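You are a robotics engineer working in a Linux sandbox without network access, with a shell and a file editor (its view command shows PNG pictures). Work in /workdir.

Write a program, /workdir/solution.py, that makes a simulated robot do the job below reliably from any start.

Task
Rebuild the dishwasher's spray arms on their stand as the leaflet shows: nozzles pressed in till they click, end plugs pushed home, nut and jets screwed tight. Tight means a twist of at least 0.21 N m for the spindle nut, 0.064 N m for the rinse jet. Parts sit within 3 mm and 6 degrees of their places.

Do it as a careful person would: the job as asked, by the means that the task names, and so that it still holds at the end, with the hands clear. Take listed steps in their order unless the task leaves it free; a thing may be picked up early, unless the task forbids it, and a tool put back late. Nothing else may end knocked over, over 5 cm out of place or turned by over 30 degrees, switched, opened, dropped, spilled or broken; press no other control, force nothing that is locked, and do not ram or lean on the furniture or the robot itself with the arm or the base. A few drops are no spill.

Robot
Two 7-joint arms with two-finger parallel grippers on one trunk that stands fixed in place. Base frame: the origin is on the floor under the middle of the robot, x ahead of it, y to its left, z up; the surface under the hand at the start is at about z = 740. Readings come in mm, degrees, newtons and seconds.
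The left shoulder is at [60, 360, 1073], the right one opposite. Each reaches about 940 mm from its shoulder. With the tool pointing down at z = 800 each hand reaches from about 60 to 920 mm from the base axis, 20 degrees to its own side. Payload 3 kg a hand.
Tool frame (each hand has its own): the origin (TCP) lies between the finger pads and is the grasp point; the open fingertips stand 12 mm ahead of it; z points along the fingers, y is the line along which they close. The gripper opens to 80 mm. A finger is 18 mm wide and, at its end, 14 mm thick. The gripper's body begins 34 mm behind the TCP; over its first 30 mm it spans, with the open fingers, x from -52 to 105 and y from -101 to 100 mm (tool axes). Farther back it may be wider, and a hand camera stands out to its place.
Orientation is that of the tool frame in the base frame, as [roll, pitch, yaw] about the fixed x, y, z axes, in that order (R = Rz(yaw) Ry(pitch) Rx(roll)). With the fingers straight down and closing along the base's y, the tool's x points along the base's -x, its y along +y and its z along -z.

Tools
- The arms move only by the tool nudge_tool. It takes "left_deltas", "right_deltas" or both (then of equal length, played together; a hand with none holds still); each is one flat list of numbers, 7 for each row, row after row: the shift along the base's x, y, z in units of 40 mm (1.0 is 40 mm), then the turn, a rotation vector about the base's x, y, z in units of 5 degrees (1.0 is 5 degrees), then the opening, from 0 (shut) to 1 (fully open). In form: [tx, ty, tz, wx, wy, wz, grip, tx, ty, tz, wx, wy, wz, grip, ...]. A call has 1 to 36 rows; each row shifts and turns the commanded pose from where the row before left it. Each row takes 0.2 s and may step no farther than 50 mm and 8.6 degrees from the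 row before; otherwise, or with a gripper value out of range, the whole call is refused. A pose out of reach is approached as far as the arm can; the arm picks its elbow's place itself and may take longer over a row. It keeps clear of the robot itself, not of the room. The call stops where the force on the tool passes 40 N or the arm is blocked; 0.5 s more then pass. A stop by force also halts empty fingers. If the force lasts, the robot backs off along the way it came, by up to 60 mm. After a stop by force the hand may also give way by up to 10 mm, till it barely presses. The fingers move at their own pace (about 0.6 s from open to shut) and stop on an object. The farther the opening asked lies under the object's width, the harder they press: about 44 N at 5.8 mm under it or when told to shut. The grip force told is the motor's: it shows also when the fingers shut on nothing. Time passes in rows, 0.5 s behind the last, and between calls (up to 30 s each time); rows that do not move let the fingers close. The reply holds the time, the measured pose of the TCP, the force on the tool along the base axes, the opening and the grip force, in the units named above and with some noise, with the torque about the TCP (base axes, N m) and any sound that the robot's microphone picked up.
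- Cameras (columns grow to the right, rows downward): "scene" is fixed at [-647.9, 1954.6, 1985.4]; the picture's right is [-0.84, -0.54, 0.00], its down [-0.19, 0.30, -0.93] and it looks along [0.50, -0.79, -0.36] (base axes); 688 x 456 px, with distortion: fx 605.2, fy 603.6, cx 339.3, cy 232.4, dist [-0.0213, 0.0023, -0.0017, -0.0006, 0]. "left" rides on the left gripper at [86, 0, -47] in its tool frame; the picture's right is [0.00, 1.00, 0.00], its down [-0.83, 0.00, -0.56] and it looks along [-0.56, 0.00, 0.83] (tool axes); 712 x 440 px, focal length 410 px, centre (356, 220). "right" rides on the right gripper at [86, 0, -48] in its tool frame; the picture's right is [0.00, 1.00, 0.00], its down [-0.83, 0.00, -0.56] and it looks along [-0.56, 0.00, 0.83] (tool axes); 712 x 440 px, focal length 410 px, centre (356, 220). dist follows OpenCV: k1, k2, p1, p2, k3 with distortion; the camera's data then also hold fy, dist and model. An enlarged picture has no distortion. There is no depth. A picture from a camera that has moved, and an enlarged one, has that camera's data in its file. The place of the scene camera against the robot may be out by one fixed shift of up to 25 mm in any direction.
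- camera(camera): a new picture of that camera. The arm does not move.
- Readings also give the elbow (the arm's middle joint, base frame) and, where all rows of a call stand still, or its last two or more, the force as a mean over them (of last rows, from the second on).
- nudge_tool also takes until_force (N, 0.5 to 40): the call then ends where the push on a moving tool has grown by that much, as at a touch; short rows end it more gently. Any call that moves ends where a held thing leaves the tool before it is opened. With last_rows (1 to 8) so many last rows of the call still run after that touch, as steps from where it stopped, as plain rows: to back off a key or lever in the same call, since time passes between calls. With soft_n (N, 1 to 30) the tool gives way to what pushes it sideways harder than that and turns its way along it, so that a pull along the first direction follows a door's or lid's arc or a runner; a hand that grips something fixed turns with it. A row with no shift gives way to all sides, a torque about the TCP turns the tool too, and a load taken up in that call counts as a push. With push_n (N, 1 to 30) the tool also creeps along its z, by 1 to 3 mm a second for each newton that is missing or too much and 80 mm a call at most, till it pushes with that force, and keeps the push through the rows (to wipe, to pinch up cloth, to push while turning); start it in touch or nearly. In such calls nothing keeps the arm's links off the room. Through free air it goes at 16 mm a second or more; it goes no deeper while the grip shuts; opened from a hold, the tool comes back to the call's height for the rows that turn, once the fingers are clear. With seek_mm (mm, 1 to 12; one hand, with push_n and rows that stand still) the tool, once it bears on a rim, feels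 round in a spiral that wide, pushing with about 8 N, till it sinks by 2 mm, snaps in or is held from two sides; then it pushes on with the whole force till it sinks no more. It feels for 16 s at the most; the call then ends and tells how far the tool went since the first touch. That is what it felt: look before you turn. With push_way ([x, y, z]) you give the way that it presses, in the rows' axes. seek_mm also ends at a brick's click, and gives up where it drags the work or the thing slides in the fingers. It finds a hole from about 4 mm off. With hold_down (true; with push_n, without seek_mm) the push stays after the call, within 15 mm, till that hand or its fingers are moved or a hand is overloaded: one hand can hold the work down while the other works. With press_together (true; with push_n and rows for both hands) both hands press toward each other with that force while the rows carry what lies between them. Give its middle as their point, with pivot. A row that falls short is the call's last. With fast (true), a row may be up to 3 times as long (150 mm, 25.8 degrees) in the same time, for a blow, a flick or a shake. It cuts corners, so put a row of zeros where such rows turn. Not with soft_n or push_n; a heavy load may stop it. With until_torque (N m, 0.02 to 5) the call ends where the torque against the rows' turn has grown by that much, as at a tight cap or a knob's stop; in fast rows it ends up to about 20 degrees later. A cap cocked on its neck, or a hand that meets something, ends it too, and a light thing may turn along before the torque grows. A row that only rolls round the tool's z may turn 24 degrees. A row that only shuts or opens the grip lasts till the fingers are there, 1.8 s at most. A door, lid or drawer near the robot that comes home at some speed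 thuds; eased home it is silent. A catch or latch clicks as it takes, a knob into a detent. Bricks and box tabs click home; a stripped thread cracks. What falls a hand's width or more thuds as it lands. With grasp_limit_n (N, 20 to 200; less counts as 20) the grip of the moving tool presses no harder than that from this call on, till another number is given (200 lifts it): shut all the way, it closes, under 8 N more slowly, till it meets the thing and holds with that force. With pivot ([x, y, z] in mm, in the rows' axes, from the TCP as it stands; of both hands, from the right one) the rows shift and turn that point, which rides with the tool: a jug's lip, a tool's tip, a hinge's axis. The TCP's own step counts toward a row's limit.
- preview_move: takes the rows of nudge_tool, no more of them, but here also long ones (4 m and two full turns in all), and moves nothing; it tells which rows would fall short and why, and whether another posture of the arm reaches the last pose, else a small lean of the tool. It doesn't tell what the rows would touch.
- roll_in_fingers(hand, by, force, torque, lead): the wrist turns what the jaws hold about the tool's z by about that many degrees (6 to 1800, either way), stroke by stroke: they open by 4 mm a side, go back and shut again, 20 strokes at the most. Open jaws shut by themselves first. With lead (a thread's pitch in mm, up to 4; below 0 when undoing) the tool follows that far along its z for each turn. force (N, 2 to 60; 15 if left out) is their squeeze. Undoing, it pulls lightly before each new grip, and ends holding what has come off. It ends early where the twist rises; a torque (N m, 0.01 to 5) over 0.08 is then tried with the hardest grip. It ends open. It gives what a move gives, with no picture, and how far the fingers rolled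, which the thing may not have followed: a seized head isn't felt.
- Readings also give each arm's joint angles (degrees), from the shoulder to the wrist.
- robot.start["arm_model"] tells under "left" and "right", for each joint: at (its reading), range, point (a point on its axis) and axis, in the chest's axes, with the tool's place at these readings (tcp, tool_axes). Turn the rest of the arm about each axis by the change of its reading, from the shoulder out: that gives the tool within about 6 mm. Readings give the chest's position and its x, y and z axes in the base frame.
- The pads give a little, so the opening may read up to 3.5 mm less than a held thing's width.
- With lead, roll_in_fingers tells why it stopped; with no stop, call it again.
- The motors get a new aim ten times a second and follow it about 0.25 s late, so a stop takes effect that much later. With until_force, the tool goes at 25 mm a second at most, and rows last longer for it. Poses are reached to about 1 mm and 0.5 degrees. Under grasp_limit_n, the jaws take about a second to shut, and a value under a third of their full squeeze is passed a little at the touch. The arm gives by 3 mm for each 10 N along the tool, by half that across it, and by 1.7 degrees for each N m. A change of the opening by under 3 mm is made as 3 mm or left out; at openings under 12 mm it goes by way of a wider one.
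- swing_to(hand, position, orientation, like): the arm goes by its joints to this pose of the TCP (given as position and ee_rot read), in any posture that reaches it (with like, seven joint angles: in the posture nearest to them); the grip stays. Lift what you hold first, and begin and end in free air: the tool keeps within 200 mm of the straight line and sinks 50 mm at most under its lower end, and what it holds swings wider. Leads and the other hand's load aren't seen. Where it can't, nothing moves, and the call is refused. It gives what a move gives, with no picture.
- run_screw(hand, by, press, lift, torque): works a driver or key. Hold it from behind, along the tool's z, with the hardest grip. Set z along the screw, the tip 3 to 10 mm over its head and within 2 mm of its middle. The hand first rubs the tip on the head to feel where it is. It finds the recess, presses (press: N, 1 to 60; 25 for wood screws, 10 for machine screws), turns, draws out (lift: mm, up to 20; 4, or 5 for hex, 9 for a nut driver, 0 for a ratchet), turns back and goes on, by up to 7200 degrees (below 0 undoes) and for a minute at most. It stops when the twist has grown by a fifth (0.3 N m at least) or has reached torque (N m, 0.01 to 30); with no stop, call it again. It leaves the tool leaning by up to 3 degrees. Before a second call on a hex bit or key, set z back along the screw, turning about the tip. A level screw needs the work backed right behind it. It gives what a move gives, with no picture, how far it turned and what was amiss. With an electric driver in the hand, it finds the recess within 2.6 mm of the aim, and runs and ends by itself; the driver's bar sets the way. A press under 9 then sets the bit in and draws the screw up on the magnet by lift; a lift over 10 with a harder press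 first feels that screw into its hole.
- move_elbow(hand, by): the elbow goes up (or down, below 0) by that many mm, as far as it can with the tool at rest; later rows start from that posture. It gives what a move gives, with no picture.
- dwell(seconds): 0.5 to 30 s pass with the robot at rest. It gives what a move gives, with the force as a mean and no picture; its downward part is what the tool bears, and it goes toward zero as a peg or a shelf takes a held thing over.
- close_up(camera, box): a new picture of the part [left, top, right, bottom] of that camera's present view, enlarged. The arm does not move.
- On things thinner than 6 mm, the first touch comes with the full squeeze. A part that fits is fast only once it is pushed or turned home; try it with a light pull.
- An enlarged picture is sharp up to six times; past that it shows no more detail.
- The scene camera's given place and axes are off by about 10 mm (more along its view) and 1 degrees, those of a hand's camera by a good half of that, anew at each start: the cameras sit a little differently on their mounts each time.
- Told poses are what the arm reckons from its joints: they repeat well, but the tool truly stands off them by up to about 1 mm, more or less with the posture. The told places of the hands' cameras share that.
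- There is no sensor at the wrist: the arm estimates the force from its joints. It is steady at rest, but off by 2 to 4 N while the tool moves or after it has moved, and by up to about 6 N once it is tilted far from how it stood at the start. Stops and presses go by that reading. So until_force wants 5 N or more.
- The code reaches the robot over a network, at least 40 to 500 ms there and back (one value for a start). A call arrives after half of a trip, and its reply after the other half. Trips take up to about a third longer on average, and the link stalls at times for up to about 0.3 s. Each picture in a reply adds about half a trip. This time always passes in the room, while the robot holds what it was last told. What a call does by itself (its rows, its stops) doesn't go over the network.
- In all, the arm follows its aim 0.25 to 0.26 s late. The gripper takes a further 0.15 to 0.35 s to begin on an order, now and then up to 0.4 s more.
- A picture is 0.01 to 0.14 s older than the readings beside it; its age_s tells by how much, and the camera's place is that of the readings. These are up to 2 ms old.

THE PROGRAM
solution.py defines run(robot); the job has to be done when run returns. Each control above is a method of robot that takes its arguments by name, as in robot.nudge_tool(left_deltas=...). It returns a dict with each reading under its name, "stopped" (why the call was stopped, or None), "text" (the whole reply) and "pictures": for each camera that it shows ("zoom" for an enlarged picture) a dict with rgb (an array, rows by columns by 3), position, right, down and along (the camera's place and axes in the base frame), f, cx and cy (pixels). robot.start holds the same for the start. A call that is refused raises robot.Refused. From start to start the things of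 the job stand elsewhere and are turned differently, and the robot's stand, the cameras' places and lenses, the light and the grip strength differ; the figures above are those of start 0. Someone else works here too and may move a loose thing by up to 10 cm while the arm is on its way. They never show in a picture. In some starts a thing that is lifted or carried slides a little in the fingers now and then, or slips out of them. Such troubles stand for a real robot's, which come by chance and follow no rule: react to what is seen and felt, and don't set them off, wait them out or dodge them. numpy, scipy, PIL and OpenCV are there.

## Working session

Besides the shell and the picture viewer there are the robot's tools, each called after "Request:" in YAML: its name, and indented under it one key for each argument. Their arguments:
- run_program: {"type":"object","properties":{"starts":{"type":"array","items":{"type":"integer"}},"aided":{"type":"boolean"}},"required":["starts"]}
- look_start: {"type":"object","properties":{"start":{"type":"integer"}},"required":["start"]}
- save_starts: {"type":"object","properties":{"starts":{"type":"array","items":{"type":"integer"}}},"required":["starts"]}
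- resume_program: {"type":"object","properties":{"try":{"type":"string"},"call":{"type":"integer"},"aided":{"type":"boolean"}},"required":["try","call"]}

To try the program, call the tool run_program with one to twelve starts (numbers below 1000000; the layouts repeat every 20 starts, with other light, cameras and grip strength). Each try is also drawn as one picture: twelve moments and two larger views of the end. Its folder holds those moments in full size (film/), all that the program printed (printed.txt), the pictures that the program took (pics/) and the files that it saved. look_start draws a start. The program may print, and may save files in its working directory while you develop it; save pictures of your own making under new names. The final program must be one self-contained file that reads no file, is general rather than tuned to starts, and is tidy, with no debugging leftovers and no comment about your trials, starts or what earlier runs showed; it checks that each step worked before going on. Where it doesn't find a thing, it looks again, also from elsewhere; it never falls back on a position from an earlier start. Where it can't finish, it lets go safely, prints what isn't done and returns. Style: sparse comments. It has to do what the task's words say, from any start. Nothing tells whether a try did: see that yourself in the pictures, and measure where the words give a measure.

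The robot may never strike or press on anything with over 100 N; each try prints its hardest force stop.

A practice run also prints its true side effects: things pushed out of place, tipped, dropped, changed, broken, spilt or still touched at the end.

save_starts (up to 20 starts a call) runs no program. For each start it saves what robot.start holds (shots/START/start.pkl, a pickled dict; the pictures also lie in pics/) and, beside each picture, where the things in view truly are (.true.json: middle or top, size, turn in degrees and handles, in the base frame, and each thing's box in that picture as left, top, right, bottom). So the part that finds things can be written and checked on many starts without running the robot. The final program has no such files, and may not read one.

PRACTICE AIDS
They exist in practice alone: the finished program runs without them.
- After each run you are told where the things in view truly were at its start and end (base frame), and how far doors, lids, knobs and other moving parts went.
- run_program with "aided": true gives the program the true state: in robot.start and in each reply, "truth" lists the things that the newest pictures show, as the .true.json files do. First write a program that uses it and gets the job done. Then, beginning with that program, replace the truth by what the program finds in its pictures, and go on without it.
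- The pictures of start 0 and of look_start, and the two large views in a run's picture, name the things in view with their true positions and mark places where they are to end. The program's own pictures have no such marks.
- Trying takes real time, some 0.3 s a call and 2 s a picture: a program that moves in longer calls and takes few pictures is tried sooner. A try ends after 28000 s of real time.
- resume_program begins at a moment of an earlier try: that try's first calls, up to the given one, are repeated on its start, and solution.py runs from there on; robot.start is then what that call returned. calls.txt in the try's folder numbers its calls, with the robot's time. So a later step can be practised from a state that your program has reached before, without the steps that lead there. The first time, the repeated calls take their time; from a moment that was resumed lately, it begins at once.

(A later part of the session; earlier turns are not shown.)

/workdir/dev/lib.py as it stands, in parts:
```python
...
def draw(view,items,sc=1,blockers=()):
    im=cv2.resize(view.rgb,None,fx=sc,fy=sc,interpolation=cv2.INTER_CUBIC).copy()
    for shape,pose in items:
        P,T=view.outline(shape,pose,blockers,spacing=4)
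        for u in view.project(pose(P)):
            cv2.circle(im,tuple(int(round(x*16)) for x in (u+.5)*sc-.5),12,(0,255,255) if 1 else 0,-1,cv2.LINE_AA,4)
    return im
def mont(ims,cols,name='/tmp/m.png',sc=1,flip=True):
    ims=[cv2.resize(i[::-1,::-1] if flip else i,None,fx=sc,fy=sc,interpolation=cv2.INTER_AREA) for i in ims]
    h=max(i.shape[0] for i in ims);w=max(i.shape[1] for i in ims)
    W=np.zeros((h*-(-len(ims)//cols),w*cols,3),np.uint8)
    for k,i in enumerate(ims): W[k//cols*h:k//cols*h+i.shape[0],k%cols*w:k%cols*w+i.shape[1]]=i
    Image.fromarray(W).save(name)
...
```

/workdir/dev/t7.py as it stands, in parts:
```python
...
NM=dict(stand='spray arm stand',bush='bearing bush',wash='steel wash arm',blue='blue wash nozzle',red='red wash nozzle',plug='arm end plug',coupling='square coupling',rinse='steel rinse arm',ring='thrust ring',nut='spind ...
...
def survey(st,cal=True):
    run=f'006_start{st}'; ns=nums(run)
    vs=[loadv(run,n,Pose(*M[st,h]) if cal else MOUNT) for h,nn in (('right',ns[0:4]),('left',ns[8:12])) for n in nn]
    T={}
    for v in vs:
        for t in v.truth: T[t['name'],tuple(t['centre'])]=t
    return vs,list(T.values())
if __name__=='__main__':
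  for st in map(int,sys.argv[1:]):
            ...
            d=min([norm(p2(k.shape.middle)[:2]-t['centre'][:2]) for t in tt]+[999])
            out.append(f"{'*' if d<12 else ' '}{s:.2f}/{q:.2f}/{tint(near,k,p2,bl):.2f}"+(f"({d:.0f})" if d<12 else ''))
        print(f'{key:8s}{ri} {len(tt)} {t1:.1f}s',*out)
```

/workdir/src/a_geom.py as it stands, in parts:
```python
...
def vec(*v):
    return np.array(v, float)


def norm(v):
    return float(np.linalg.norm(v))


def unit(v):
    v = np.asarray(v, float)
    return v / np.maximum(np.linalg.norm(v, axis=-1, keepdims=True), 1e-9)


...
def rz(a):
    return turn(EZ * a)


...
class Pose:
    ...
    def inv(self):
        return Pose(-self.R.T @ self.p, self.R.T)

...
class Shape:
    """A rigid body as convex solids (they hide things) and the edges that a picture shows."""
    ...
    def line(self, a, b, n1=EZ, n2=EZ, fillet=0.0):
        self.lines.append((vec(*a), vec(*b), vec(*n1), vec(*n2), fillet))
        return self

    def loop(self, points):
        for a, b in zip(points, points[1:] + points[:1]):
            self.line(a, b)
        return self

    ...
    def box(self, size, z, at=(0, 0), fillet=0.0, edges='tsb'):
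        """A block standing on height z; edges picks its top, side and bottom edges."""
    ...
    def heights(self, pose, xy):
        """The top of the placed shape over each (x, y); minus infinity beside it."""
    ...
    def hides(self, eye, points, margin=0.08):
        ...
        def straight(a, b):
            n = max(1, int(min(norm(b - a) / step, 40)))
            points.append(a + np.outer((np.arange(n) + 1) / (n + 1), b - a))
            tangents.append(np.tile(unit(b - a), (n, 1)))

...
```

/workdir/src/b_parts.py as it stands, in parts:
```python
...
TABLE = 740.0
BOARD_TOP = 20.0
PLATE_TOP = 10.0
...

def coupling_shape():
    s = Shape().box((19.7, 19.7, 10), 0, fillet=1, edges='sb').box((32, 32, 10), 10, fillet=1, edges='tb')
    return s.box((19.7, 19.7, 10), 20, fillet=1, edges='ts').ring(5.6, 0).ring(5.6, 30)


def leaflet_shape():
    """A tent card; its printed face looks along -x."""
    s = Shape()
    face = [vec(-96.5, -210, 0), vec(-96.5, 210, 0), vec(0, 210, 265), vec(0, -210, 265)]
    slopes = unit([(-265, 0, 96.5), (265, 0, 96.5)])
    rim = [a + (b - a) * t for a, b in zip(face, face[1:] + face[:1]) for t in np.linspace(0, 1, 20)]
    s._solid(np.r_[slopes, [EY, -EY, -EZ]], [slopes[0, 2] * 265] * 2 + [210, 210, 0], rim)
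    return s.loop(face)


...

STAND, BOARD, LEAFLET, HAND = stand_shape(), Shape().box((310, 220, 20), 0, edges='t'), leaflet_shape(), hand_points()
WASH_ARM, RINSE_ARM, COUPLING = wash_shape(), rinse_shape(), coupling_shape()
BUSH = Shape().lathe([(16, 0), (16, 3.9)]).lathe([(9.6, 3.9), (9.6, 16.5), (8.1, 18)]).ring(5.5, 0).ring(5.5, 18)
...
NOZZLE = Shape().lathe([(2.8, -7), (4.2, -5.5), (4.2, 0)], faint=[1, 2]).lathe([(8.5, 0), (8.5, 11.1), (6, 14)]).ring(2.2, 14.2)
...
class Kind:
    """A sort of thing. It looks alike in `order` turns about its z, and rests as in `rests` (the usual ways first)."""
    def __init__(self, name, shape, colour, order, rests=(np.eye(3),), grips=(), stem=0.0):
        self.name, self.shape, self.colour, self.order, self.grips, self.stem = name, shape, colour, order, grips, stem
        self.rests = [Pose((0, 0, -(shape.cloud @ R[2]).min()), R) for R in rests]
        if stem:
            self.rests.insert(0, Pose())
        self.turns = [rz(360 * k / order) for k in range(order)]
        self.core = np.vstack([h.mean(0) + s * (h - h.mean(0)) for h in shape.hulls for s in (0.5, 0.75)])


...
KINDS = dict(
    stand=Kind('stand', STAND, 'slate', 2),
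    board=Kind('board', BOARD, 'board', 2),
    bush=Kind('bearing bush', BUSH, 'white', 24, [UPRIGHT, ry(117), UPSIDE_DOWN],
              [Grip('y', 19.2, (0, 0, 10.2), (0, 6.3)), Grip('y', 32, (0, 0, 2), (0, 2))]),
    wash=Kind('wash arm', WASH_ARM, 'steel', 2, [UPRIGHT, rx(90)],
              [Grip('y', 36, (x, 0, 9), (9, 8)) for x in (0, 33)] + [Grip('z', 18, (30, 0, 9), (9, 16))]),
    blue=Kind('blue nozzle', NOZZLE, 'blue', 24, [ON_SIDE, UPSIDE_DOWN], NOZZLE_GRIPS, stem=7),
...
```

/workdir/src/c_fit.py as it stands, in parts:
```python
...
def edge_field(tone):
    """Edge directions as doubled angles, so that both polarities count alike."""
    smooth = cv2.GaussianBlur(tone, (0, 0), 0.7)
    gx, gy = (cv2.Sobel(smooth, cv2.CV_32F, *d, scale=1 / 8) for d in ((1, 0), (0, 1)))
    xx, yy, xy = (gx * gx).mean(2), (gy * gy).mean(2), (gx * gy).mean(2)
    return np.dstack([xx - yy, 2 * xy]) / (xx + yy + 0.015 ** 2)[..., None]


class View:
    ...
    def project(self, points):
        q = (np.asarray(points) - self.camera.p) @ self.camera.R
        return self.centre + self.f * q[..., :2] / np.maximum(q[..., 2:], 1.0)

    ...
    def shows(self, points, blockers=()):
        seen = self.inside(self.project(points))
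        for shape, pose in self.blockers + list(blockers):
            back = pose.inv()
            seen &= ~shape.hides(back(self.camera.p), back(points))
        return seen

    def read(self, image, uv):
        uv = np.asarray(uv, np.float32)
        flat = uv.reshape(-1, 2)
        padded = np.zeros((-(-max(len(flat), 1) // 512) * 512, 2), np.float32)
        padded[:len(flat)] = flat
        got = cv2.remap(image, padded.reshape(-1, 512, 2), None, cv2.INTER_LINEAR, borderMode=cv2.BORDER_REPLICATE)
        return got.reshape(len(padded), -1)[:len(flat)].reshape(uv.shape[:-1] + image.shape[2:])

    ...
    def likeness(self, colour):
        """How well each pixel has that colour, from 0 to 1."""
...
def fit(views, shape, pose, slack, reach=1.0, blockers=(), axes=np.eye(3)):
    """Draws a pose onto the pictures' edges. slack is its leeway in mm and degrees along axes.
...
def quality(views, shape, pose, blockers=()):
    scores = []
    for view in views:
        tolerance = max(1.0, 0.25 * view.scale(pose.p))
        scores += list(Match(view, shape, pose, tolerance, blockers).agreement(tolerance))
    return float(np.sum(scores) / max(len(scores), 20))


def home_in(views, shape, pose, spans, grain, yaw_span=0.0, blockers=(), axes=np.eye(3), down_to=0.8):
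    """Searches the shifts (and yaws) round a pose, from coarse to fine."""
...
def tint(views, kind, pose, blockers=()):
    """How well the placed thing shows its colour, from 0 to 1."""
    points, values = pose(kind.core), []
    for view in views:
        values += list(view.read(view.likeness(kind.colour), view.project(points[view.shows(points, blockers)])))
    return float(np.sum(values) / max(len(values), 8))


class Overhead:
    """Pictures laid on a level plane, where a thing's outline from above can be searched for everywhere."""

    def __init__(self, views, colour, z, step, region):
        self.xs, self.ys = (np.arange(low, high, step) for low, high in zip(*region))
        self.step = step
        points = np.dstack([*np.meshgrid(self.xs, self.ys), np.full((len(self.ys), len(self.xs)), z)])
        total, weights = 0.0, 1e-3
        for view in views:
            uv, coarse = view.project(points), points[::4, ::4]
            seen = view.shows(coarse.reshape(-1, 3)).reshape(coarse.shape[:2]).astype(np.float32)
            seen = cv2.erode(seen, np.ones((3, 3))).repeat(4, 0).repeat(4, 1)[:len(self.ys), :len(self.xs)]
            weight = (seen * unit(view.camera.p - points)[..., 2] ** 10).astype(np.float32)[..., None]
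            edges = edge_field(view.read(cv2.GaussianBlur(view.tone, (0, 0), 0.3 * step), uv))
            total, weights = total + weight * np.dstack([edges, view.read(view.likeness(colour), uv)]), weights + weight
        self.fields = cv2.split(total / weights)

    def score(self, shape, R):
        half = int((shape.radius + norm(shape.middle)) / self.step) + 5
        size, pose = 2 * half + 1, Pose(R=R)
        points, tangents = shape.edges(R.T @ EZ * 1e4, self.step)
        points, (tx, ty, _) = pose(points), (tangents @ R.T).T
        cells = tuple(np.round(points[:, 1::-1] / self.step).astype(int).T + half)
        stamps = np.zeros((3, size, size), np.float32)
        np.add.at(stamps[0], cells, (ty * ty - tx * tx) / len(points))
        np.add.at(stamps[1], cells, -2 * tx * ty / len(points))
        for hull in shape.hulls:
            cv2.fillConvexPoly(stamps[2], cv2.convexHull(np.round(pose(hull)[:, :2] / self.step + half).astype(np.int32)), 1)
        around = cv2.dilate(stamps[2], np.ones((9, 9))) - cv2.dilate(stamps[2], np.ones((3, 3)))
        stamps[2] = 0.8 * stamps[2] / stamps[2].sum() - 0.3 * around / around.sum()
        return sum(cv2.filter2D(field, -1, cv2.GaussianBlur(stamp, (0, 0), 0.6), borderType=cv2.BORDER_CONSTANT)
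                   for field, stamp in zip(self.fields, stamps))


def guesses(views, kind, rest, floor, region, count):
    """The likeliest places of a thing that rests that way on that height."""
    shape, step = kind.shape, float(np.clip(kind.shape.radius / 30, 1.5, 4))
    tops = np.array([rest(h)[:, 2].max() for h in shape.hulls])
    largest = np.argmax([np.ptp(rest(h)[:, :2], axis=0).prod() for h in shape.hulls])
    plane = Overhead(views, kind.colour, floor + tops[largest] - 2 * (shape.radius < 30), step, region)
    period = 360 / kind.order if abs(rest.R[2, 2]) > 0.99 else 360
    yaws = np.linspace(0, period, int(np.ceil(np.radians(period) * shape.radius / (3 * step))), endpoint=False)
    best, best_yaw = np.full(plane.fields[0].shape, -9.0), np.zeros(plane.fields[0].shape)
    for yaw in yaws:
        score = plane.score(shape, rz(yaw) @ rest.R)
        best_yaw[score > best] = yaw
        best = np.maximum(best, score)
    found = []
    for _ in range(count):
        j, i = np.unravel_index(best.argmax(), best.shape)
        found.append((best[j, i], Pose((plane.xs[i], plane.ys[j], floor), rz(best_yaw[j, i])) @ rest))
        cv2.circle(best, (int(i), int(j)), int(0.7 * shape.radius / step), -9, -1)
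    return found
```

```bash
cd /workdir && python3 - <<'E'
p='src/b_parts.py'; s=open(p).read()
s=s.replace('''        self.core = np.vstack([h.mean(0) + s * (h - h.mean(0)) for h in shape.hulls for s in (0.5, 0.75)])
''','''        body = max(shape.hulls, key=lambda h: np.ptp(h, axis=0).prod())
        self.core = np.vstack([body.mean(0) + s * (body - body.mean(0)) for s in (0.5, 0.75)])
''')
s=s.replace("""    board=Kind('board', BOARD, 'board', 2),
""","""    board=Kind('board', BOARD, 'board', 2),
    leaflet=Kind('leaflet', LEAFLET, 'paper', 1),
    foot=Kind("leaflet's foot", Shape().box((40, 420, 0.1), 0, (-76.5, 0), edges='').line((-96.5, -210, 0), (-96.5, 210, 0)),
              'paper', 1),
""")
open(p,'w').write(s)
p='src/c_fit.py'; s=open(p).read()
a=s.index('class Overhead'); b=s.index('    def score(self')
s=s[:a]+'''class Overhead:
    """Pictures laid on a level plane, where a thing's outline from above can be searched for everywhere."""

    def __init__(self, views, colour, z, step, region, blockers):
        self.step = step
        xs, ys = (np.arange(low, high, step) for low, high in zip(*region))
        self.points = points = np.dstack([*np.meshgrid(xs, ys), np.full((len(ys), len(xs)), z)])
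        total, weights = 0.0, 1e-3
        for view in views:
            uv, coarse = view.project(points), points[1::3, 1::3]
            seen = view.shows(coarse.reshape(-1, 3), blockers).reshape(coarse.shape[:2]).astype(np.float32)
            seen = cv2.resize(cv2.erode(seen, np.ones((3, 3))), (len(xs), len(ys)))
            weight = (seen * unit(view.camera.p - points)[..., 2] ** 10).astype(np.float32)[..., None]
            edges = edge_field(view.read(cv2.GaussianBlur(view.tone, (0, 0), 0.3 * step), uv))
            total, weights = total + weight * np.dstack([edges, view.read(view.likeness(colour), uv)]), weights + weight
        self.fields = total / weights

'''+s[b:]
s=s.replace("zip(self.fields, stamps)","zip(cv2.split(self.fields), stamps)")
a=s.index('def guesses')
s=s[:a]+'''def guesses(views, kind, rest, floor, region, count, blockers=(), free=None):
    """The likeliest places of a thing that rests that way on that height; free tells where it may lie."""
    shape, step = kind.shape, float(np.clip(kind.shape.radius / 30, 1.5, 4))
    widest = max((rest(h) for h in shape.hulls), key=lambda h: np.ptp(h[:, :2], axis=0).prod())
    top = widest[:, 2].max() - (0 if abs(rest.R[2, 2]) > 0.99 else 0.35 * np.ptp(widest[:, 2]))
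    plane = Overhead(views, kind.colour, floor + top, step, region, blockers)
    if free:
        plane.fields[~free(plane.points, floor)] = 0
    period = 360 / kind.order if abs(rest.R[2, 2]) > 0.99 else 360
    yaws = np.linspace(0, period, int(np.ceil(np.radians(period) * shape.radius / (3 * step))), endpoint=False)
    best, best_yaw = np.full(plane.points.shape[:2], -9.0), np.zeros(plane.points.shape[:2])
    for yaw in yaws:
        score = plane.score(shape, rz(yaw) @ rest.R)
        best_yaw[score > best] = yaw
        best = np.maximum(best, score)
    found = []
    while len(found) < count and best.max() > 0.35:
        j, i = np.unravel_index(best.argmax(), best.shape)
        found.append(Pose((*plane.points[j, i, :2], floor), rz(best_yaw[j, i])) @ rest)
        cv2.circle(best, (int(i), int(j)), int(0.7 * shape.radius / step), -9, -1)
    return found
'''
s=s.replace('''            back = pose.inv()
            seen &= ~shape.hides(back(self.camera.p), back(points))
''','''            back, sight = pose.inv(), points - self.camera.p
            to = pose(shape.middle) - self.camera.p
            share = np.clip(sight @ to / np.sum(sight ** 2, 1), 0, 1)
            near = seen & (np.linalg.norm(share[:, None] * sight - to, axis=1) < shape.radius)
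            if near.any():
                seen[near] = ~shape.hides(back(self.camera.p), back(points[near]))
''')
open(p,'w').write(s)
E
cat > src/e_site.py <<'E'
# ---------------------------------------------------------------- what stands where

BENCH = (vec(180, -760), vec(1100, 760))
FLOORS = (TABLE + BOARD_TOP, TABLE, TABLE + PLATE_TOP)


class Thing:
    def __init__(self, kind, pose):
        self.kind, self.shape, self.name, self.pose = kind, kind.shape, kind.name, pose
        self.host = None
        self.held = False

    @property
    def middle(self):
        return self.pose(self.shape.middle)


class Terrain:
    """A height map in millimetre cells. What clears it can also be lowered and lifted straight."""

    def __init__(self, bodies):
        self.size = (BENCH[1] - BENCH[0]).astype(int)
        self.maps = {0: np.full(self.size, TABLE, np.float32)}
        for shape, pose in bodies:
            cloud = pose(shape.cloud)
            (i0, j0), (i1, j1) = self.cells(cloud.min(0) - 2), self.cells(cloud.max(0) + 2)
            xy = np.mgrid[i0:i1 + 1, j0:j1 + 1].reshape(2, -1).T + BENCH[0]
            patch = self.maps[0][i0:i1 + 1, j0:j1 + 1]
            patch[:] = np.maximum(patch, shape.heights(pose, xy).reshape(patch.shape))

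    def cells(self, points):
        return np.clip((points[..., :2] - BENCH[0] + 0.5).astype(int), 0, self.size - 1)

    def height(self, points, margin=0):
        if margin not in self.maps:
            disc = cv2.getStructuringElement(cv2.MORPH_ELLIPSE if margin < 12 else cv2.MORPH_RECT, (2 * margin + 1,) * 2)
            self.maps[margin] = cv2.dilate(self.maps[0], disc)
        cells = self.cells(points)
        return self.maps[margin][cells[..., 0], cells[..., 1]]

    def headroom(self, points, margin):
        """For each set of points, the least height over whatever stands within the margin."""
        return (points[..., 2] - self.height(points, margin)).min(-1)

    def level_with(self, points, floor):
        return np.abs(self.height(points, 2) - floor) < 1.5


class Site:
    def __init__(self):
        self.things = []

    def bodies(self, but=None):
        return [(t.shape, t.pose) for t in self.things if t is not but and t.pose and not t.held]

    def terrain(self, but=None):
        return Terrain(self.bodies(but))

    def put(self, thing, pose):
        """Notes a thing's new pose; what is fitted to it goes along."""
        for other in self.things:
            if other.host is thing:
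                self.put(other, pose @ thing.pose.inv() @ other.pose)
        thing.pose = pose

    def settle(self, views, kind, pose, blockers, spread=4.0):
        """Sharpens a guess of a resting thing. Gives its pose and how well the pictures bear it out."""
        shape, level = kind.shape, abs(pose.R[2, 2]) > 0.99
        views = [v for v in views if v.shows(pose(shape.cloud[::5]), blockers).mean() > 0.15]
        if not views:
            return pose, 0.0
        spun = not level or kind.order < 24
        grain = max(spread / 3, 1.0)
        pose = home_in(views, shape, pose, (spread, spread, 0), grain, spun * np.degrees(spread / shape.radius), blockers)
        pose, merit = fit(views, shape, pose, (2, 2, 0.2, 0, 0, 5 * spun), 1.5, blockers)
        return pose, merit * min(1.0, tint(views, kind, pose, blockers) / 0.5)

    def find(self, views, kind, count=1, usual=True, region=BENCH):
        """Looks for more things of a kind than are known. Gives up to count poses, the surest first."""
        blockers, terrain, found = self.bodies(), self.terrain(), []
        tall = [(shape, pose) for shape, pose in blockers if shape is not BOARD]
        ways = list(itertools.product(kind.rests, FLOORS))
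        if not kind.grips:
            ways = [(kind.rests[0], TABLE)]
        elif usual:
            ways = [(kind.rests[0], FLOORS[0])] + [(kind.rests[1], TABLE)] * (kind.shape is NOZZLE)
        for rest, floor in ways:
            if kind.stem and rest is kind.rests[0] and floor != FLOORS[0]:
                continue
            for guess in guesses(views, kind, rest, floor, region, count + 3, tall, kind.grips and terrain.level_with):
                found.append(self.settle(views, kind, guess, blockers, 4 if kind.grips else 9))
        poses = []
        for pose, merit in sorted(found, key=lambda f: -f[1]):
            middle = pose(kind.shape.middle)
            if merit > 0.36 and all(norm((p(kind.shape.middle) - middle)[:2]) > kind.shape.radius for p in poses):
                pose.merit = merit
                poses.append(pose)
        return poses[:count]
E
cat > dev/t8.py <<'E'
exec(open('/workdir/dev/t7.py').read().split("if __name__")[0])
ims=[]
for st in map(int,sys.argv[1:]):
    vs,T=survey(st); S=Site(); out=[]; t0=time.time()
    for key,n in (('stand',1),('board',2),('foot',1),('blue',4),('red',2),('plug',2),('ring',1),('jet',2),('coupling',1),('bush',1),('wash',1),('rinse',1),('nut',1)):
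        k=KINDS[key]; P=S.find(vs,k,n+1); tt=[t for t in T if NM.get(key,'leaflet') in t['name']]
        o=key+':'
        for i,p in enumerate(P):
            d=min([norm(p(k.shape.middle)[:2]-t['centre'][:2]) for t in tt]+[999])
            o+=f" {p.merit:.2f}"+(f"({d:.0f})" if d>2.5 else '')+('X' if i==n else '')
            if i<n: S.things.append(Thing(KINDS['leaflet'] if key=='foot' else k,p))
        out.append(o+(' MISSING' if len(P)<n else ''))
    print(st,f'{time.time()-t0:.0f}s',' | '.join(out))
    ims+=[draw(vs[i],S.bodies()) for i in (2,4)]
    pickle.dump([(t.name,t.pose.p,t.pose.R) for t in S.things],open(f'/workdir/dev/site{st}.pkl','wb'))
mont(ims,5,sc=.5)
E
python3 dev/t8.py 0 2 3 5 7 8 10 13 14 16
```

```text
0 29s stand: 0.66 | board: 0.75 0.74 0.45(347)X | foot: 0.82(74) 0.50(608)X | blue: 0.58 0.57 0.55 0.49 | red: 0.57 0.56 | plug: 0.67 0.62 | ring: 0.58 | jet: 0.44 0.42 | coupling: 0.57 0.42(709)X | bush: 0.48 | wash: 0.68 | rinse: 0.51 | nut: 0.51
2 29s stand: 0.63 | board: 0.71(999) 0.66(999) 0.49(999)X | foot: 0.72(999) | blue: 0.63 0.61 0.60 0.59 | red: 0.63 0.56 | plug: 0.69 0.65 | ring: 0.55 | jet: 0.56 0.51(61) | coupling: 0.56 0.42(798)X | bush: 0.54 | wash: 0.66 | rinse: 0.55 | nut: 0.51
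3 27s stand: 0.71 | board: 0.82(582) 0.80 0.39(435)X | foot: 0.90(999) 0.61(999)X | blue: 0.68 0.66 0.64 0.62(3) | red: 0.66 0.52 | plug: 0.64 0.61 | ring: 0.65 | jet: 0.49(60) 0.48 | coupling: 0.76 0.36(659)X | bush: 0.59 | wash: 0.57 | rinse: MISSING | nut: 0.63 0.45(84)X
5 29s stand: 0.53 | board: 0.72(999) 0.59(999) 0.57(999)X | foot: 0.44(999) 0.38(999)X | blue: 0.67 0.64 0.53 0.52 | red: 0.63 0.62 | plug: 0.66 0.63 | ring: 0.46 | jet: 0.52(58) 0.47 | coupling: 0.47 0.42(701)X | bush: 0.43 | wash: 0.68 | rinse: 0.53 | nut: 0.42
7 31s stand: 0.64 | board: 0.82(999) 0.76(999) | foot: 0.85(999) 0.54(999)X | blue: 0.65 0.65 0.59(4) 0.54 | red: 0.63 0.53 | plug: 0.74 0.72 | ring: 0.67 | jet: 0.45(60) 0.43 | coupling: 0.72 0.41(706)X | bush: 0.59 | wash: 0.73 | rinse: 0.39(168) | nut: 0.61 0.45(83)X
8 27s stand: 0.57 | board: 0.78(999) 0.44(999) 0.43(999)X | foot: 0.46(999) 0.37(999)X | blue: 0.71 0.65 0.57 0.47 | red: 0.61 0.60 | plug: 0.68 0.67 | ring: MISSING | jet: MISSING | coupling: 0.45(795) | bush: MISSING | wash: 0.65 | rinse: MISSING | nut: MISSING
10 29s stand: 0.57 | board: 0.73(999) 0.67(999) 0.42(999)X | foot: 0.85(999) 0.55(999)X | blue: 0.61 0.59 0.59 0.46(3) | red: 0.65 0.53 | plug: 0.62 0.58 | ring: 0.56 | jet: 0.50 0.46 | coupling: 0.60 0.41(732)X | bush: 0.56 | wash: 0.63 | rinse: 0.57 | nut: 0.51
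13 30s stand: 0.69 | board: 0.82 0.68 0.58(410)X | foot: 0.79(999) 0.75(999)X | blue: 0.62 0.58 0.55 0.48(3) | red: 0.59 0.55 | plug: 0.63 0.60 | ring: 0.71 | jet: 0.54 0.50 | coupling: 0.71 0.38(630)X | bush: 0.59 | wash: 0.66 | rinse: 0.61 | nut: 0.62
14 29s stand: 0.68 | board: 0.79(999) 0.78(999) 0.53(999)X | foot: 0.82(999) | blue: 0.68 0.67 0.65 0.64 | red: 0.64 0.58 | plug: 0.74 0.73 | ring: 0.63 | jet: 0.49 0.48(59) | coupling: 0.65 0.39(746)X | bush: 0.57 | wash: 0.66 | rinse: 0.61 | nut: 0.63
16 27s stand: 0.66 | board: 0.75(999) 0.71(999) | foot: 0.79(999) 0.56(999)X | blue: 0.60 0.48 0.48 MISSING | red: 0.60 0.56 | plug: 0.60 0.56 | ring: 0.67 | jet: 0.47(60) 0.45 | coupling: 0.64 | bush: 0.59 | wash: 0.65 | rinse: MISSING | nut: 0.56 0.42(83)X
```

View /tmp/m.png

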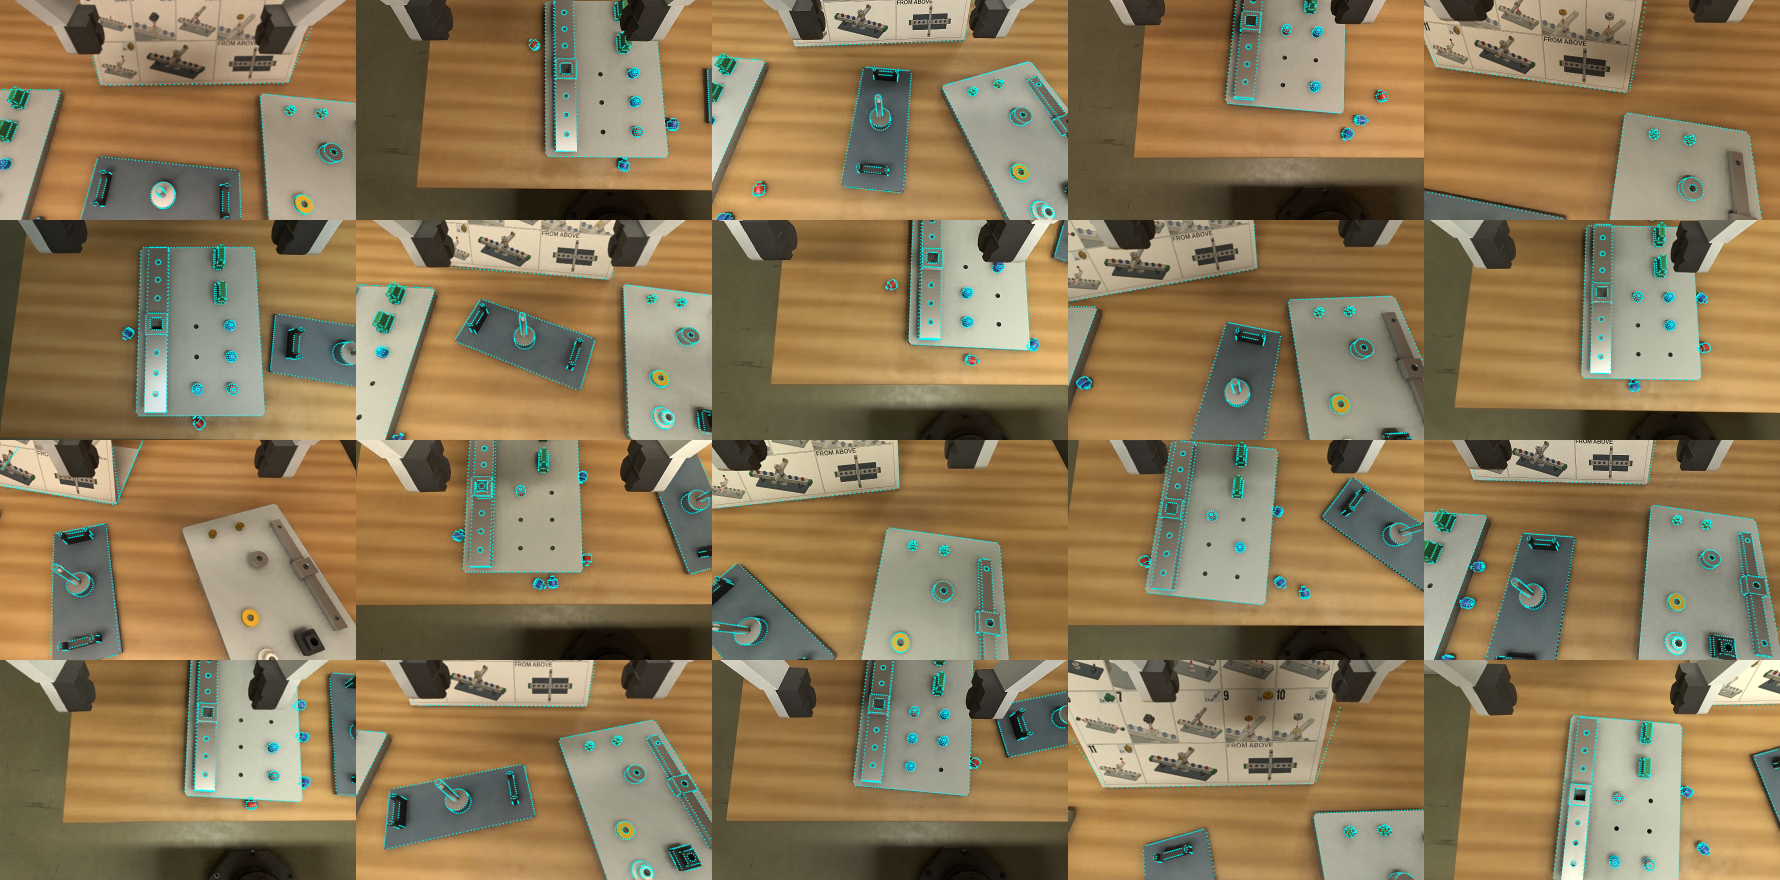

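```bash
cd /workdir && cat > /tmp/a.py <<'E'
exec(open('/workdir/dev/t7.py').read().split("if __name__")[0])
ims=[]
def site(st):
    S=Site(); K={k.name:k for k in KINDS.values()}
    for n,p,R in pickle.load(open(f'/workdir/dev/site{st}.pkl','rb')): S.things.append(Thing(K[n],Pose(p,R)))
    return S
vs,T=survey(8); S=Site(); k=KINDS['board']
for g in guesses(vs,k,k.rests[0],740,BENCH,4):
    p,m=S.settle(vs,k,g,[],9); print(g.p,g.yaw,p.p,p.yaw,m,tint(vs,k,p),quality(vs,k.shape,p))
for st in (3,7,16):
    vs,T=survey(st); S=site(st); S.things=[t for t in S.things if t.name!='rinse arm']; k=KINDS['rinse']
    t=[t for t in T if 'rinse arm' in t['name']][0]; P=Pose((*t['centre'][:2],760),rz(t['yaw']+90))
    print(st,t['centre'],t['yaw']+90,S.settle(vs,k,P,S.bodies())[1])
    for g in guesses(vs,k,k.rests[0],760,BENCH,4,[],S.terrain().level_with):
        p,m=S.settle(vs,k,g,S.bodies(),4); print(g.p,g.yaw,p.p,p.yaw,m)
    pl=Overhead(vs,'steel',772,2,BENCH,[]); f=pl.fields; ims.append(np.uint8(np.clip(np.dstack([f[...,0]*128+128,f[...,1]*128+128,f[...,2]*255]),0,255))[100:400,50:350].copy())
vs,T=survey(16); print([t for t in T if 'blue' in t['name']]); print([t.pose.p for t in site(16).things if 'blue' in t.name])
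mont(ims,3,sc=1.6)
E
python3 /tmp/a.py
```

```text
[ 632. -268.  740.] 18.0 [ 629.67 -268.98  739.96] 17.94272060109933 0.4336876664528202 0.8780527114868164 0.4336876664528202
[644. 400. 740.] 0.0 [644.81 400.1  739.94] -0.239880540495369 0.7848827332080263 0.8962140679359436 0.7848827332080263
[944. 160. 740.] 79.2 [942.38 161.33 740.  ] 79.53930004453618 0.4383918736372068 0.6085366606712341 0.4383918736372068
[ 604. -404.  740.] 89.99999999999999 [ 605.15 -405.41  740.  ] 90.16005876256644 0.20880911685233694 0.4889030456542969 0.21354859486801578
3 [510.0, -315.0, 768.0] -9.0 0.7009119566986142
[ 508.28 -332.13  760.  ] 168.75 [ 506.21 -336.54  760.01] 168.5910370180328 0.25851891796562726
[ 659.51 -262.04  760.  ] 78.75 [ 660.52 -261.76  759.99] 80.77506531616665 0.1838026409147659
[ 497.22 -136.63  760.  ] 168.75 [ 495.61 -131.99  760.08] 170.71520881576478 0.20498798542903465
[ 382.87 -217.78  760.  ] 78.75 [ 381.83 -215.85  760.  ] 81.37619353814245 0.1420734298667236
7 [618.0, -389.0, 768.0] 2.0 0.6086541223693731
[ 615.25 -405.9   760.  ] 0.0 [ 617.28 -408.82  759.98] 3.507649745630217 0.27160458732583515
[552.55 401.9  760.  ] 0.0 [550.11 398.53 759.99] 0.738195486643127 0.2972953723969367
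[ 471.4  -317.37  760.  ] 89.99999999999999 [ 468.17 -322.2   760.  ] 92.16709167161086 0.3874597776611568
[630.01 401.9  760.  ] 0.0 [633.62 399.3  760.  ] 0.026909054554557534 0.31480340373197624
16 [460.0, -418.0, 768.0] 2.0 0.624822726973055
[ 489.84 -435.41  760.  ] 0.0 [ 491.66 -436.82  759.98] 1.5248202083589764 0.22822122456258576
[ 600.5  -335.81  760.  ] 89.99999999999999 [ 599.59 -335.97  759.99] 91.35402975665932 0.17999608968095174
[ 416.07 -439.09  760.  ] 0.0 [ 417.83 -442.83  760.  ] -1.9805993737805276 0.25623657378762016
[478.77 376.08 760.  ] 174.375 [481.46 376.54 760.  ] 175.05864807789396 0.12808263316501392
[{'name': 'blue wash nozzle', 'centre': [366.0, 353.0, 763.0], 'size': [17.0, 17.0, 21.0], 'yaw': -95.0, 'tilt': 0, 'foot_top_z': [753.0, 774.0]}, {'name': 'blue wash nozzle', 'centre': [286.0, 284.0, 748.0], 'size': [17.0, 17.0, 21.0], 'yaw': 135.0, 'tilt': 90, 'foot_top_z': [740.0, 757.0]}, {'name': 'blue wash nozzle', 'centre': [380.0, 186.0, 748.0], 'size': [17.0, 17.0, 21.0], 'yaw': 41.0, 'tilt': 90, 'foot_top_z': [740.0, 757.0]}, {'name': 'blue wash nozzle', 'centre': [488.0, 211.0, 748.0], 'size': [17.0, 17.0, 21.0], 'yaw': -127.0, 'tilt': 90, 'foot_top_z': [740.0, 757.0]}]
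[array([364.91, 352.03, 760.  ]), array([490.38, 213.66, 748.49]), array([378.58, 182.57, 748.49])]
```

View /tmp/m.png

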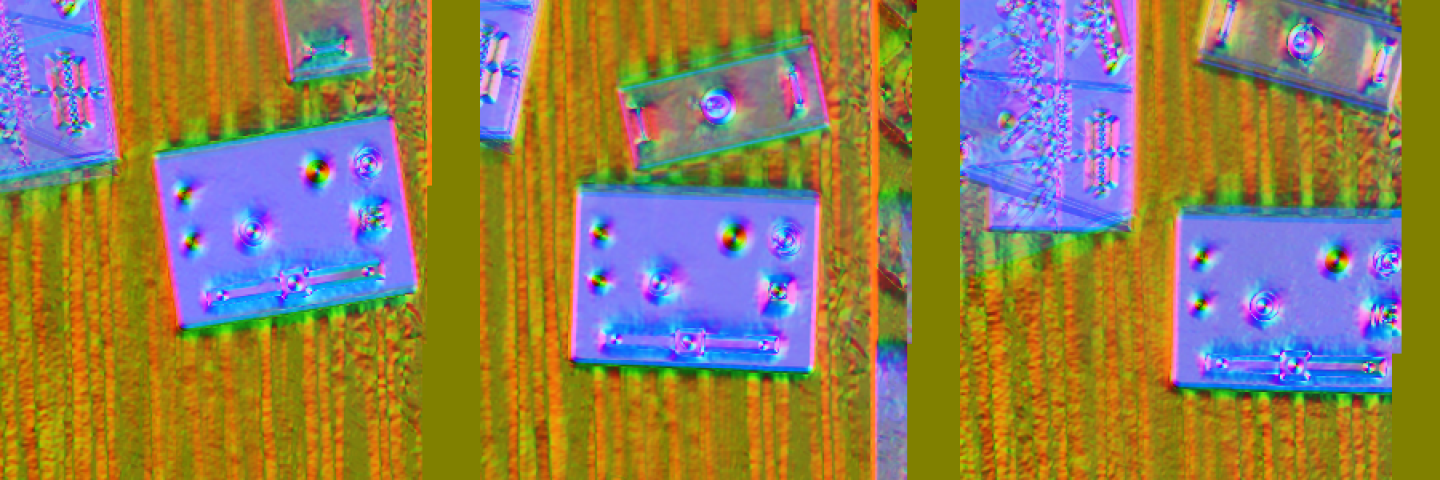

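```bash
cd /workdir && python3 - <<'E'
p='src/c_fit.py'; s=open(p).read()
s=s.replace('''            total, weights = total +''','''            edges -= 0.8 * cv2.GaussianBlur(edges, (0, 0), 3)
            total, weights = total +''')
s=s.replace("np.clip(kind.shape.radius / 30, 1.5, 4)","np.clip(kind.shape.radius / 50, 1.5, 3.5)")
s=s.replace("stamps[2] = 0.8 * stamps[2] / stamps[2].sum() - 0.3 * around / around.sum()","stamps[2] = 0.5 * stamps[2] / stamps[2].sum() - 0.15 * around / around.sum()")
s=s.replace("best.max() > 0.35","best.max() > 0.2")
s=s.replace("int(0.7 * shape.radius / step)","int(min(0.7 * shape.radius, 0.5 * np.ptp(shape.cloud, axis=0)[:2].min()) / step)")
open(p,'w').write(s)
E
python3 dev/t8.py 3 7 8 16 5; cat > /tmp/a.py <<'E'
exec(open('/workdir/dev/t7.py').read().split("if __name__")[0])
vs,T=survey(8); k=KINDS['board']
mont([draw(v,[(BOARD,Pose([629.67,-268.98,740],rz(17.94)))]) for v in vs[:4]],2,sc=1)
for v in vs: print([(t['name'][:9],t['centre'],t['yaw']) for t in v.truth if 'board' in t['name'] or 'nut' in t['name'] or 'stand' in t['name']])
E
python3 /tmp/a.py
```

```text
3 32s stand: 0.71 | board: 0.82(582) 0.80 0.39(435)X | foot: 0.90(999) 0.40(999)X | blue: 0.68 0.66 0.64(3) 0.64 | red: 0.66 0.51 | plug: 0.64 0.62 | ring: 0.65 | jet: 0.49(60) 0.46 | coupling: 0.76 0.39(656)X | bush: 0.59 | wash: 0.57 | rinse: 0.70 | nut: 0.63
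7 34s stand: 0.64 | board: 0.82(999) 0.76(999) | foot: 0.54(999) | blue: 0.65 0.65 0.59(4) 0.54 | red: 0.63 0.56 | plug: 0.75 0.72 | ring: 0.67 | jet: 0.47(60) 0.45 | coupling: 0.72 0.41(706)X | bush: 0.59 | wash: 0.73 | rinse: 0.61 0.39(168)X | nut: 0.61
8 32s stand: 0.57 | board: 0.78(999) 0.44(999) 0.43(999)X | foot: 0.48(999) | blue: 0.71 0.65 0.58 0.57 | red: 0.61 0.59 | plug: 0.69 0.68 | ring: MISSING | jet: MISSING | coupling: 0.43(530) 0.39(558)X | bush: MISSING | wash: 0.66 | rinse: MISSING | nut: 0.48(445)
16 32s stand: 0.66 | board: 0.75(999) 0.71(999) | foot: 0.55(999) | blue: 0.60 0.48 0.48 MISSING | red: 0.60 0.56 | plug: 0.60 0.56 | ring: 0.67 | jet: 0.47(60) 0.45 | coupling: 0.64 | bush: 0.59 | wash: 0.65 | rinse: 0.63 | nut: 0.56
5 35s stand: 0.53 | board: 0.72(999) 0.59(999) 0.52(999)X | foot: 0.55(999) | blue: 0.67 0.64 0.53 0.52 | red: 0.63 0.62 | plug: 0.67 0.65 | ring: 0.46 | jet: 0.52(58) 0.47 | coupling: 0.48 0.42(701)X | bush: 0.43 | wash: 0.68 | rinse: 0.53 | nut: 0.42
[('spray arm', [626.0, 66.0, 793.0], -165.0), ('spindle n', [670.0, -261.0, 768.0], -73.0)]
[('spray arm', [626.0, 66.0, 793.0], -165.0), ('spindle n', [670.0, -261.0, 768.0], -73.0)]
[('spray arm', [626.0, 66.0, 793.0], -165.0), ('spindle n', [670.0, -261.0, 768.0], -73.0)]
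[('spray arm', [626.0, 66.0, 793.0], -165.0), ('spindle n', [670.0, -261.0, 768.0], -73.0)]
[('spray arm', [626.0, 66.0, 793.0], -165.0), ('spindle n', [670.0, -261.0, 768.0], -73.0)]
[('spray arm', [626.0, 66.0, 793.0], -165.0), ('spindle n', [670.0, -261.0, 768.0], -73.0)]
[('spray arm', [626.0, 66.0, 793.0], -165.0), ('spindle n', [670.0, -261.0, 768.0], -73.0)]
[('spray arm', [626.0, 66.0, 793.0], -165.0), ('spindle n', [670.0, -261.0, 768.0], -73.0)]
```

View /tmp/m.png

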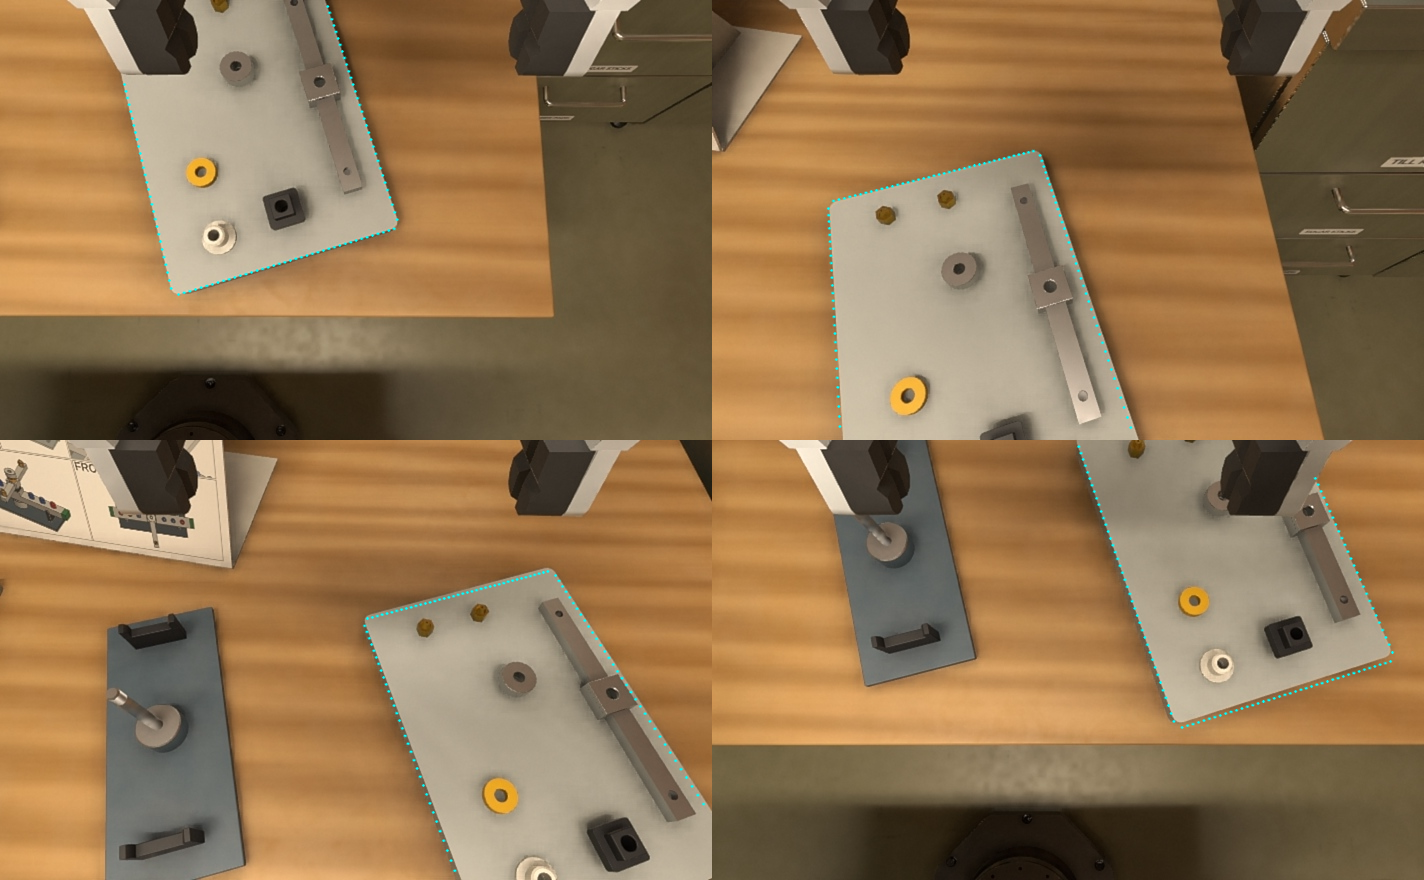

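```bash
cd /workdir && python3 - <<'E'
p='src/c_fit.py'; s=open(p).read()
s=s.replace("stamps[2] = 0.5 * stamps[2] / stamps[2].sum() - 0.15 * around / around.sum()","stamps[2] = 0.6 * stamps[2] / stamps[2].sum() - 0.4 * around / around.sum()")
s=s.replace("    shape, step = kind.shape, float(","    shape = LEAFLET_FOOT if kind.shape is LEAFLET else kind.shape\n    step = float(").replace("kind.shape.radius / 50","shape.radius / 50")
open(p,'w').write(s)
p='src/b_parts.py'; s=open(p).read()
a=s.index("    foot=Kind"); b=s.index("    bush=Kind")
s=s[:a]+s[b:]
s=s.replace("Shape().box((310, 220, 20), 0, edges='t')","Shape().box((310, 220, 20), 0)")
s=s.replace("WASH_ARM, RINSE_ARM, COUPLING =","LEAFLET_FOOT = Shape().box((40, 420, 0.1), 0, (-76.5, 0), edges='').line((-96.5, -210, 0), (-96.5, 210, 0))\nWASH_ARM, RINSE_ARM, COUPLING =")
s=s.replace("    return s.loop(face)","    return s.loop(face).line(face[0], face[1]).line(face[0], face[1])")
open(p,'w').write(s)
p='src/e_site.py'; s=open(p).read()
s=s.replace("tall, kind.grips and terrain.level_with)","tall, terrain.level_with)").replace("4 if kind.grips else 9","4 if kind.grips else 12")
open(p,'w').write(s)
E
sed -i "s/('stand',1),('board',2),('foot',1)/('stand',1),('leaflet',1),('board',2)/; s/mont(ims,5,sc=.5)/mont(ims,5,sc=.5)/" dev/t8.py; sed -i 's/if d>2.5 else/if 2.5<d<50 or d>50 and k.grips else/' dev/t8.py;  (python3 dev/t8.py 0 2 3 5 7 > /tmp/o1; cp /tmp/m.png /tmp/m1.png) & sleep 5; python3 dev/t8.py 8 10 13 14 16; wait; cat /tmp/o1
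```

```text
8 37s stand: 0.57 | leaflet: MISSING | board: 0.73 0.38 | blue: 0.71 0.65 0.58 0.57 | red: 0.61 0.59 | plug: 0.69 0.68 | ring: MISSING | jet: MISSING | coupling: 0.43(522) 0.39(558)X | bush: MISSING | wash: 0.66 | rinse: MISSING | nut: 0.49(445)
10 39s stand: 0.57 | leaflet: 0.78 0.37X | board: 0.71 0.65 | blue: 0.61 0.59 0.59 0.46(3) | red: 0.58(3) 0.53 | plug: 0.62 0.58 | ring: 0.56 | jet: 0.50 0.46 | coupling: 0.60 0.45(724)X | bush: 0.56 | wash: 0.63 | rinse: 0.57 | nut: 0.51
13 41s stand: 0.68 | leaflet: 0.63 | board: 0.71 0.65 | blue: 0.62 0.58 0.55 0.49 | red: 0.59 0.55 | plug: 0.63 0.60 | ring: 0.72 | jet: 0.51 0.46 | coupling: 0.71 0.38(630)X | bush: 0.59 | wash: 0.66 | rinse: 0.61 | nut: 0.71
14 42s stand: 0.67 | leaflet: 0.62 0.57X | board: 0.72 0.70 0.51X | blue: 0.68 0.67 0.65 0.64 | red: 0.64 0.58 | plug: 0.75 0.73 | ring: 0.63 | jet: 0.49 0.48(60) | coupling: 0.65 0.39(746)X | bush: 0.57 | wash: 0.66 | rinse: 0.61 | nut: 0.63
16 38s stand: 0.66 | leaflet: 0.71 | board: 0.72 0.70 0.39X | blue: 0.60 0.48 0.48 MISSING | red: 0.60 0.56 | plug: 0.60 0.56 | ring: 0.67 | jet: 0.47(60) 0.45 | coupling: 0.64 | bush: MISSING | wash: 0.65 | rinse: 0.63 | nut: 0.55 0.48(167)X
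0 39s stand: 0.66 | leaflet: 0.63 0.39X | board: 0.71 0.70 0.39X | blue: 0.58 0.57 0.55 0.44(3) | red: 0.57 0.56 | plug: 0.67 0.62 | ring: 0.58 | jet: 0.44 0.42 | coupling: 0.57 0.42(709)X | bush: 0.48 | wash: 0.68 | rinse: 0.51 | nut: 0.51
2 39s stand: 0.63 | leaflet: 0.55 | board: 0.66 0.64 | blue: 0.63 0.61 0.60 0.59 | red: 0.63 0.56 | plug: 0.69 0.65 | ring: 0.55 | jet: 0.55 0.51(61) | coupling: 0.56 0.40(797)X | bush: 0.54 | wash: 0.66 | rinse: 0.54 | nut: 0.51
3 40s stand: 0.71 | leaflet: 0.78 0.40X | board: 0.78 0.77 | blue: 0.68 0.66 0.64 0.62(3) | red: 0.66 0.51 | plug: 0.64 0.62 | ring: 0.65 | jet: 0.49(60) 0.46 | coupling: 0.76 0.36(659)X | bush: 0.59 | wash: 0.57 | rinse: 0.70 | nut: 0.63
5 41s stand: 0.53 | leaflet: 0.54 0.47X | board: 0.64 0.59 0.39X | blue: 0.67 0.64 0.53 0.52 | red: 0.63 0.62 | plug: 0.67 0.65 | ring: 0.46 | jet: 0.52(58) 0.48 | coupling: 0.47 0.42(701)X | bush: MISSING | wash: 0.68 | rinse: 0.53 | nut: 0.42 0.40(163)X
7 41s stand: 0.64 | leaflet: 0.80 0.57X | board: 0.77 0.73 | blue: 0.65 0.65 0.59(4) 0.54 | red: 0.63 0.56 | plug: 0.74 0.72 | ring: 0.67 | jet: 0.47(60) 0.45 | coupling: 0.72 0.41(706)X | bush: 0.59 | wash: 0.73 | rinse: 0.60 0.39(168)X | nut: 0.61
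```

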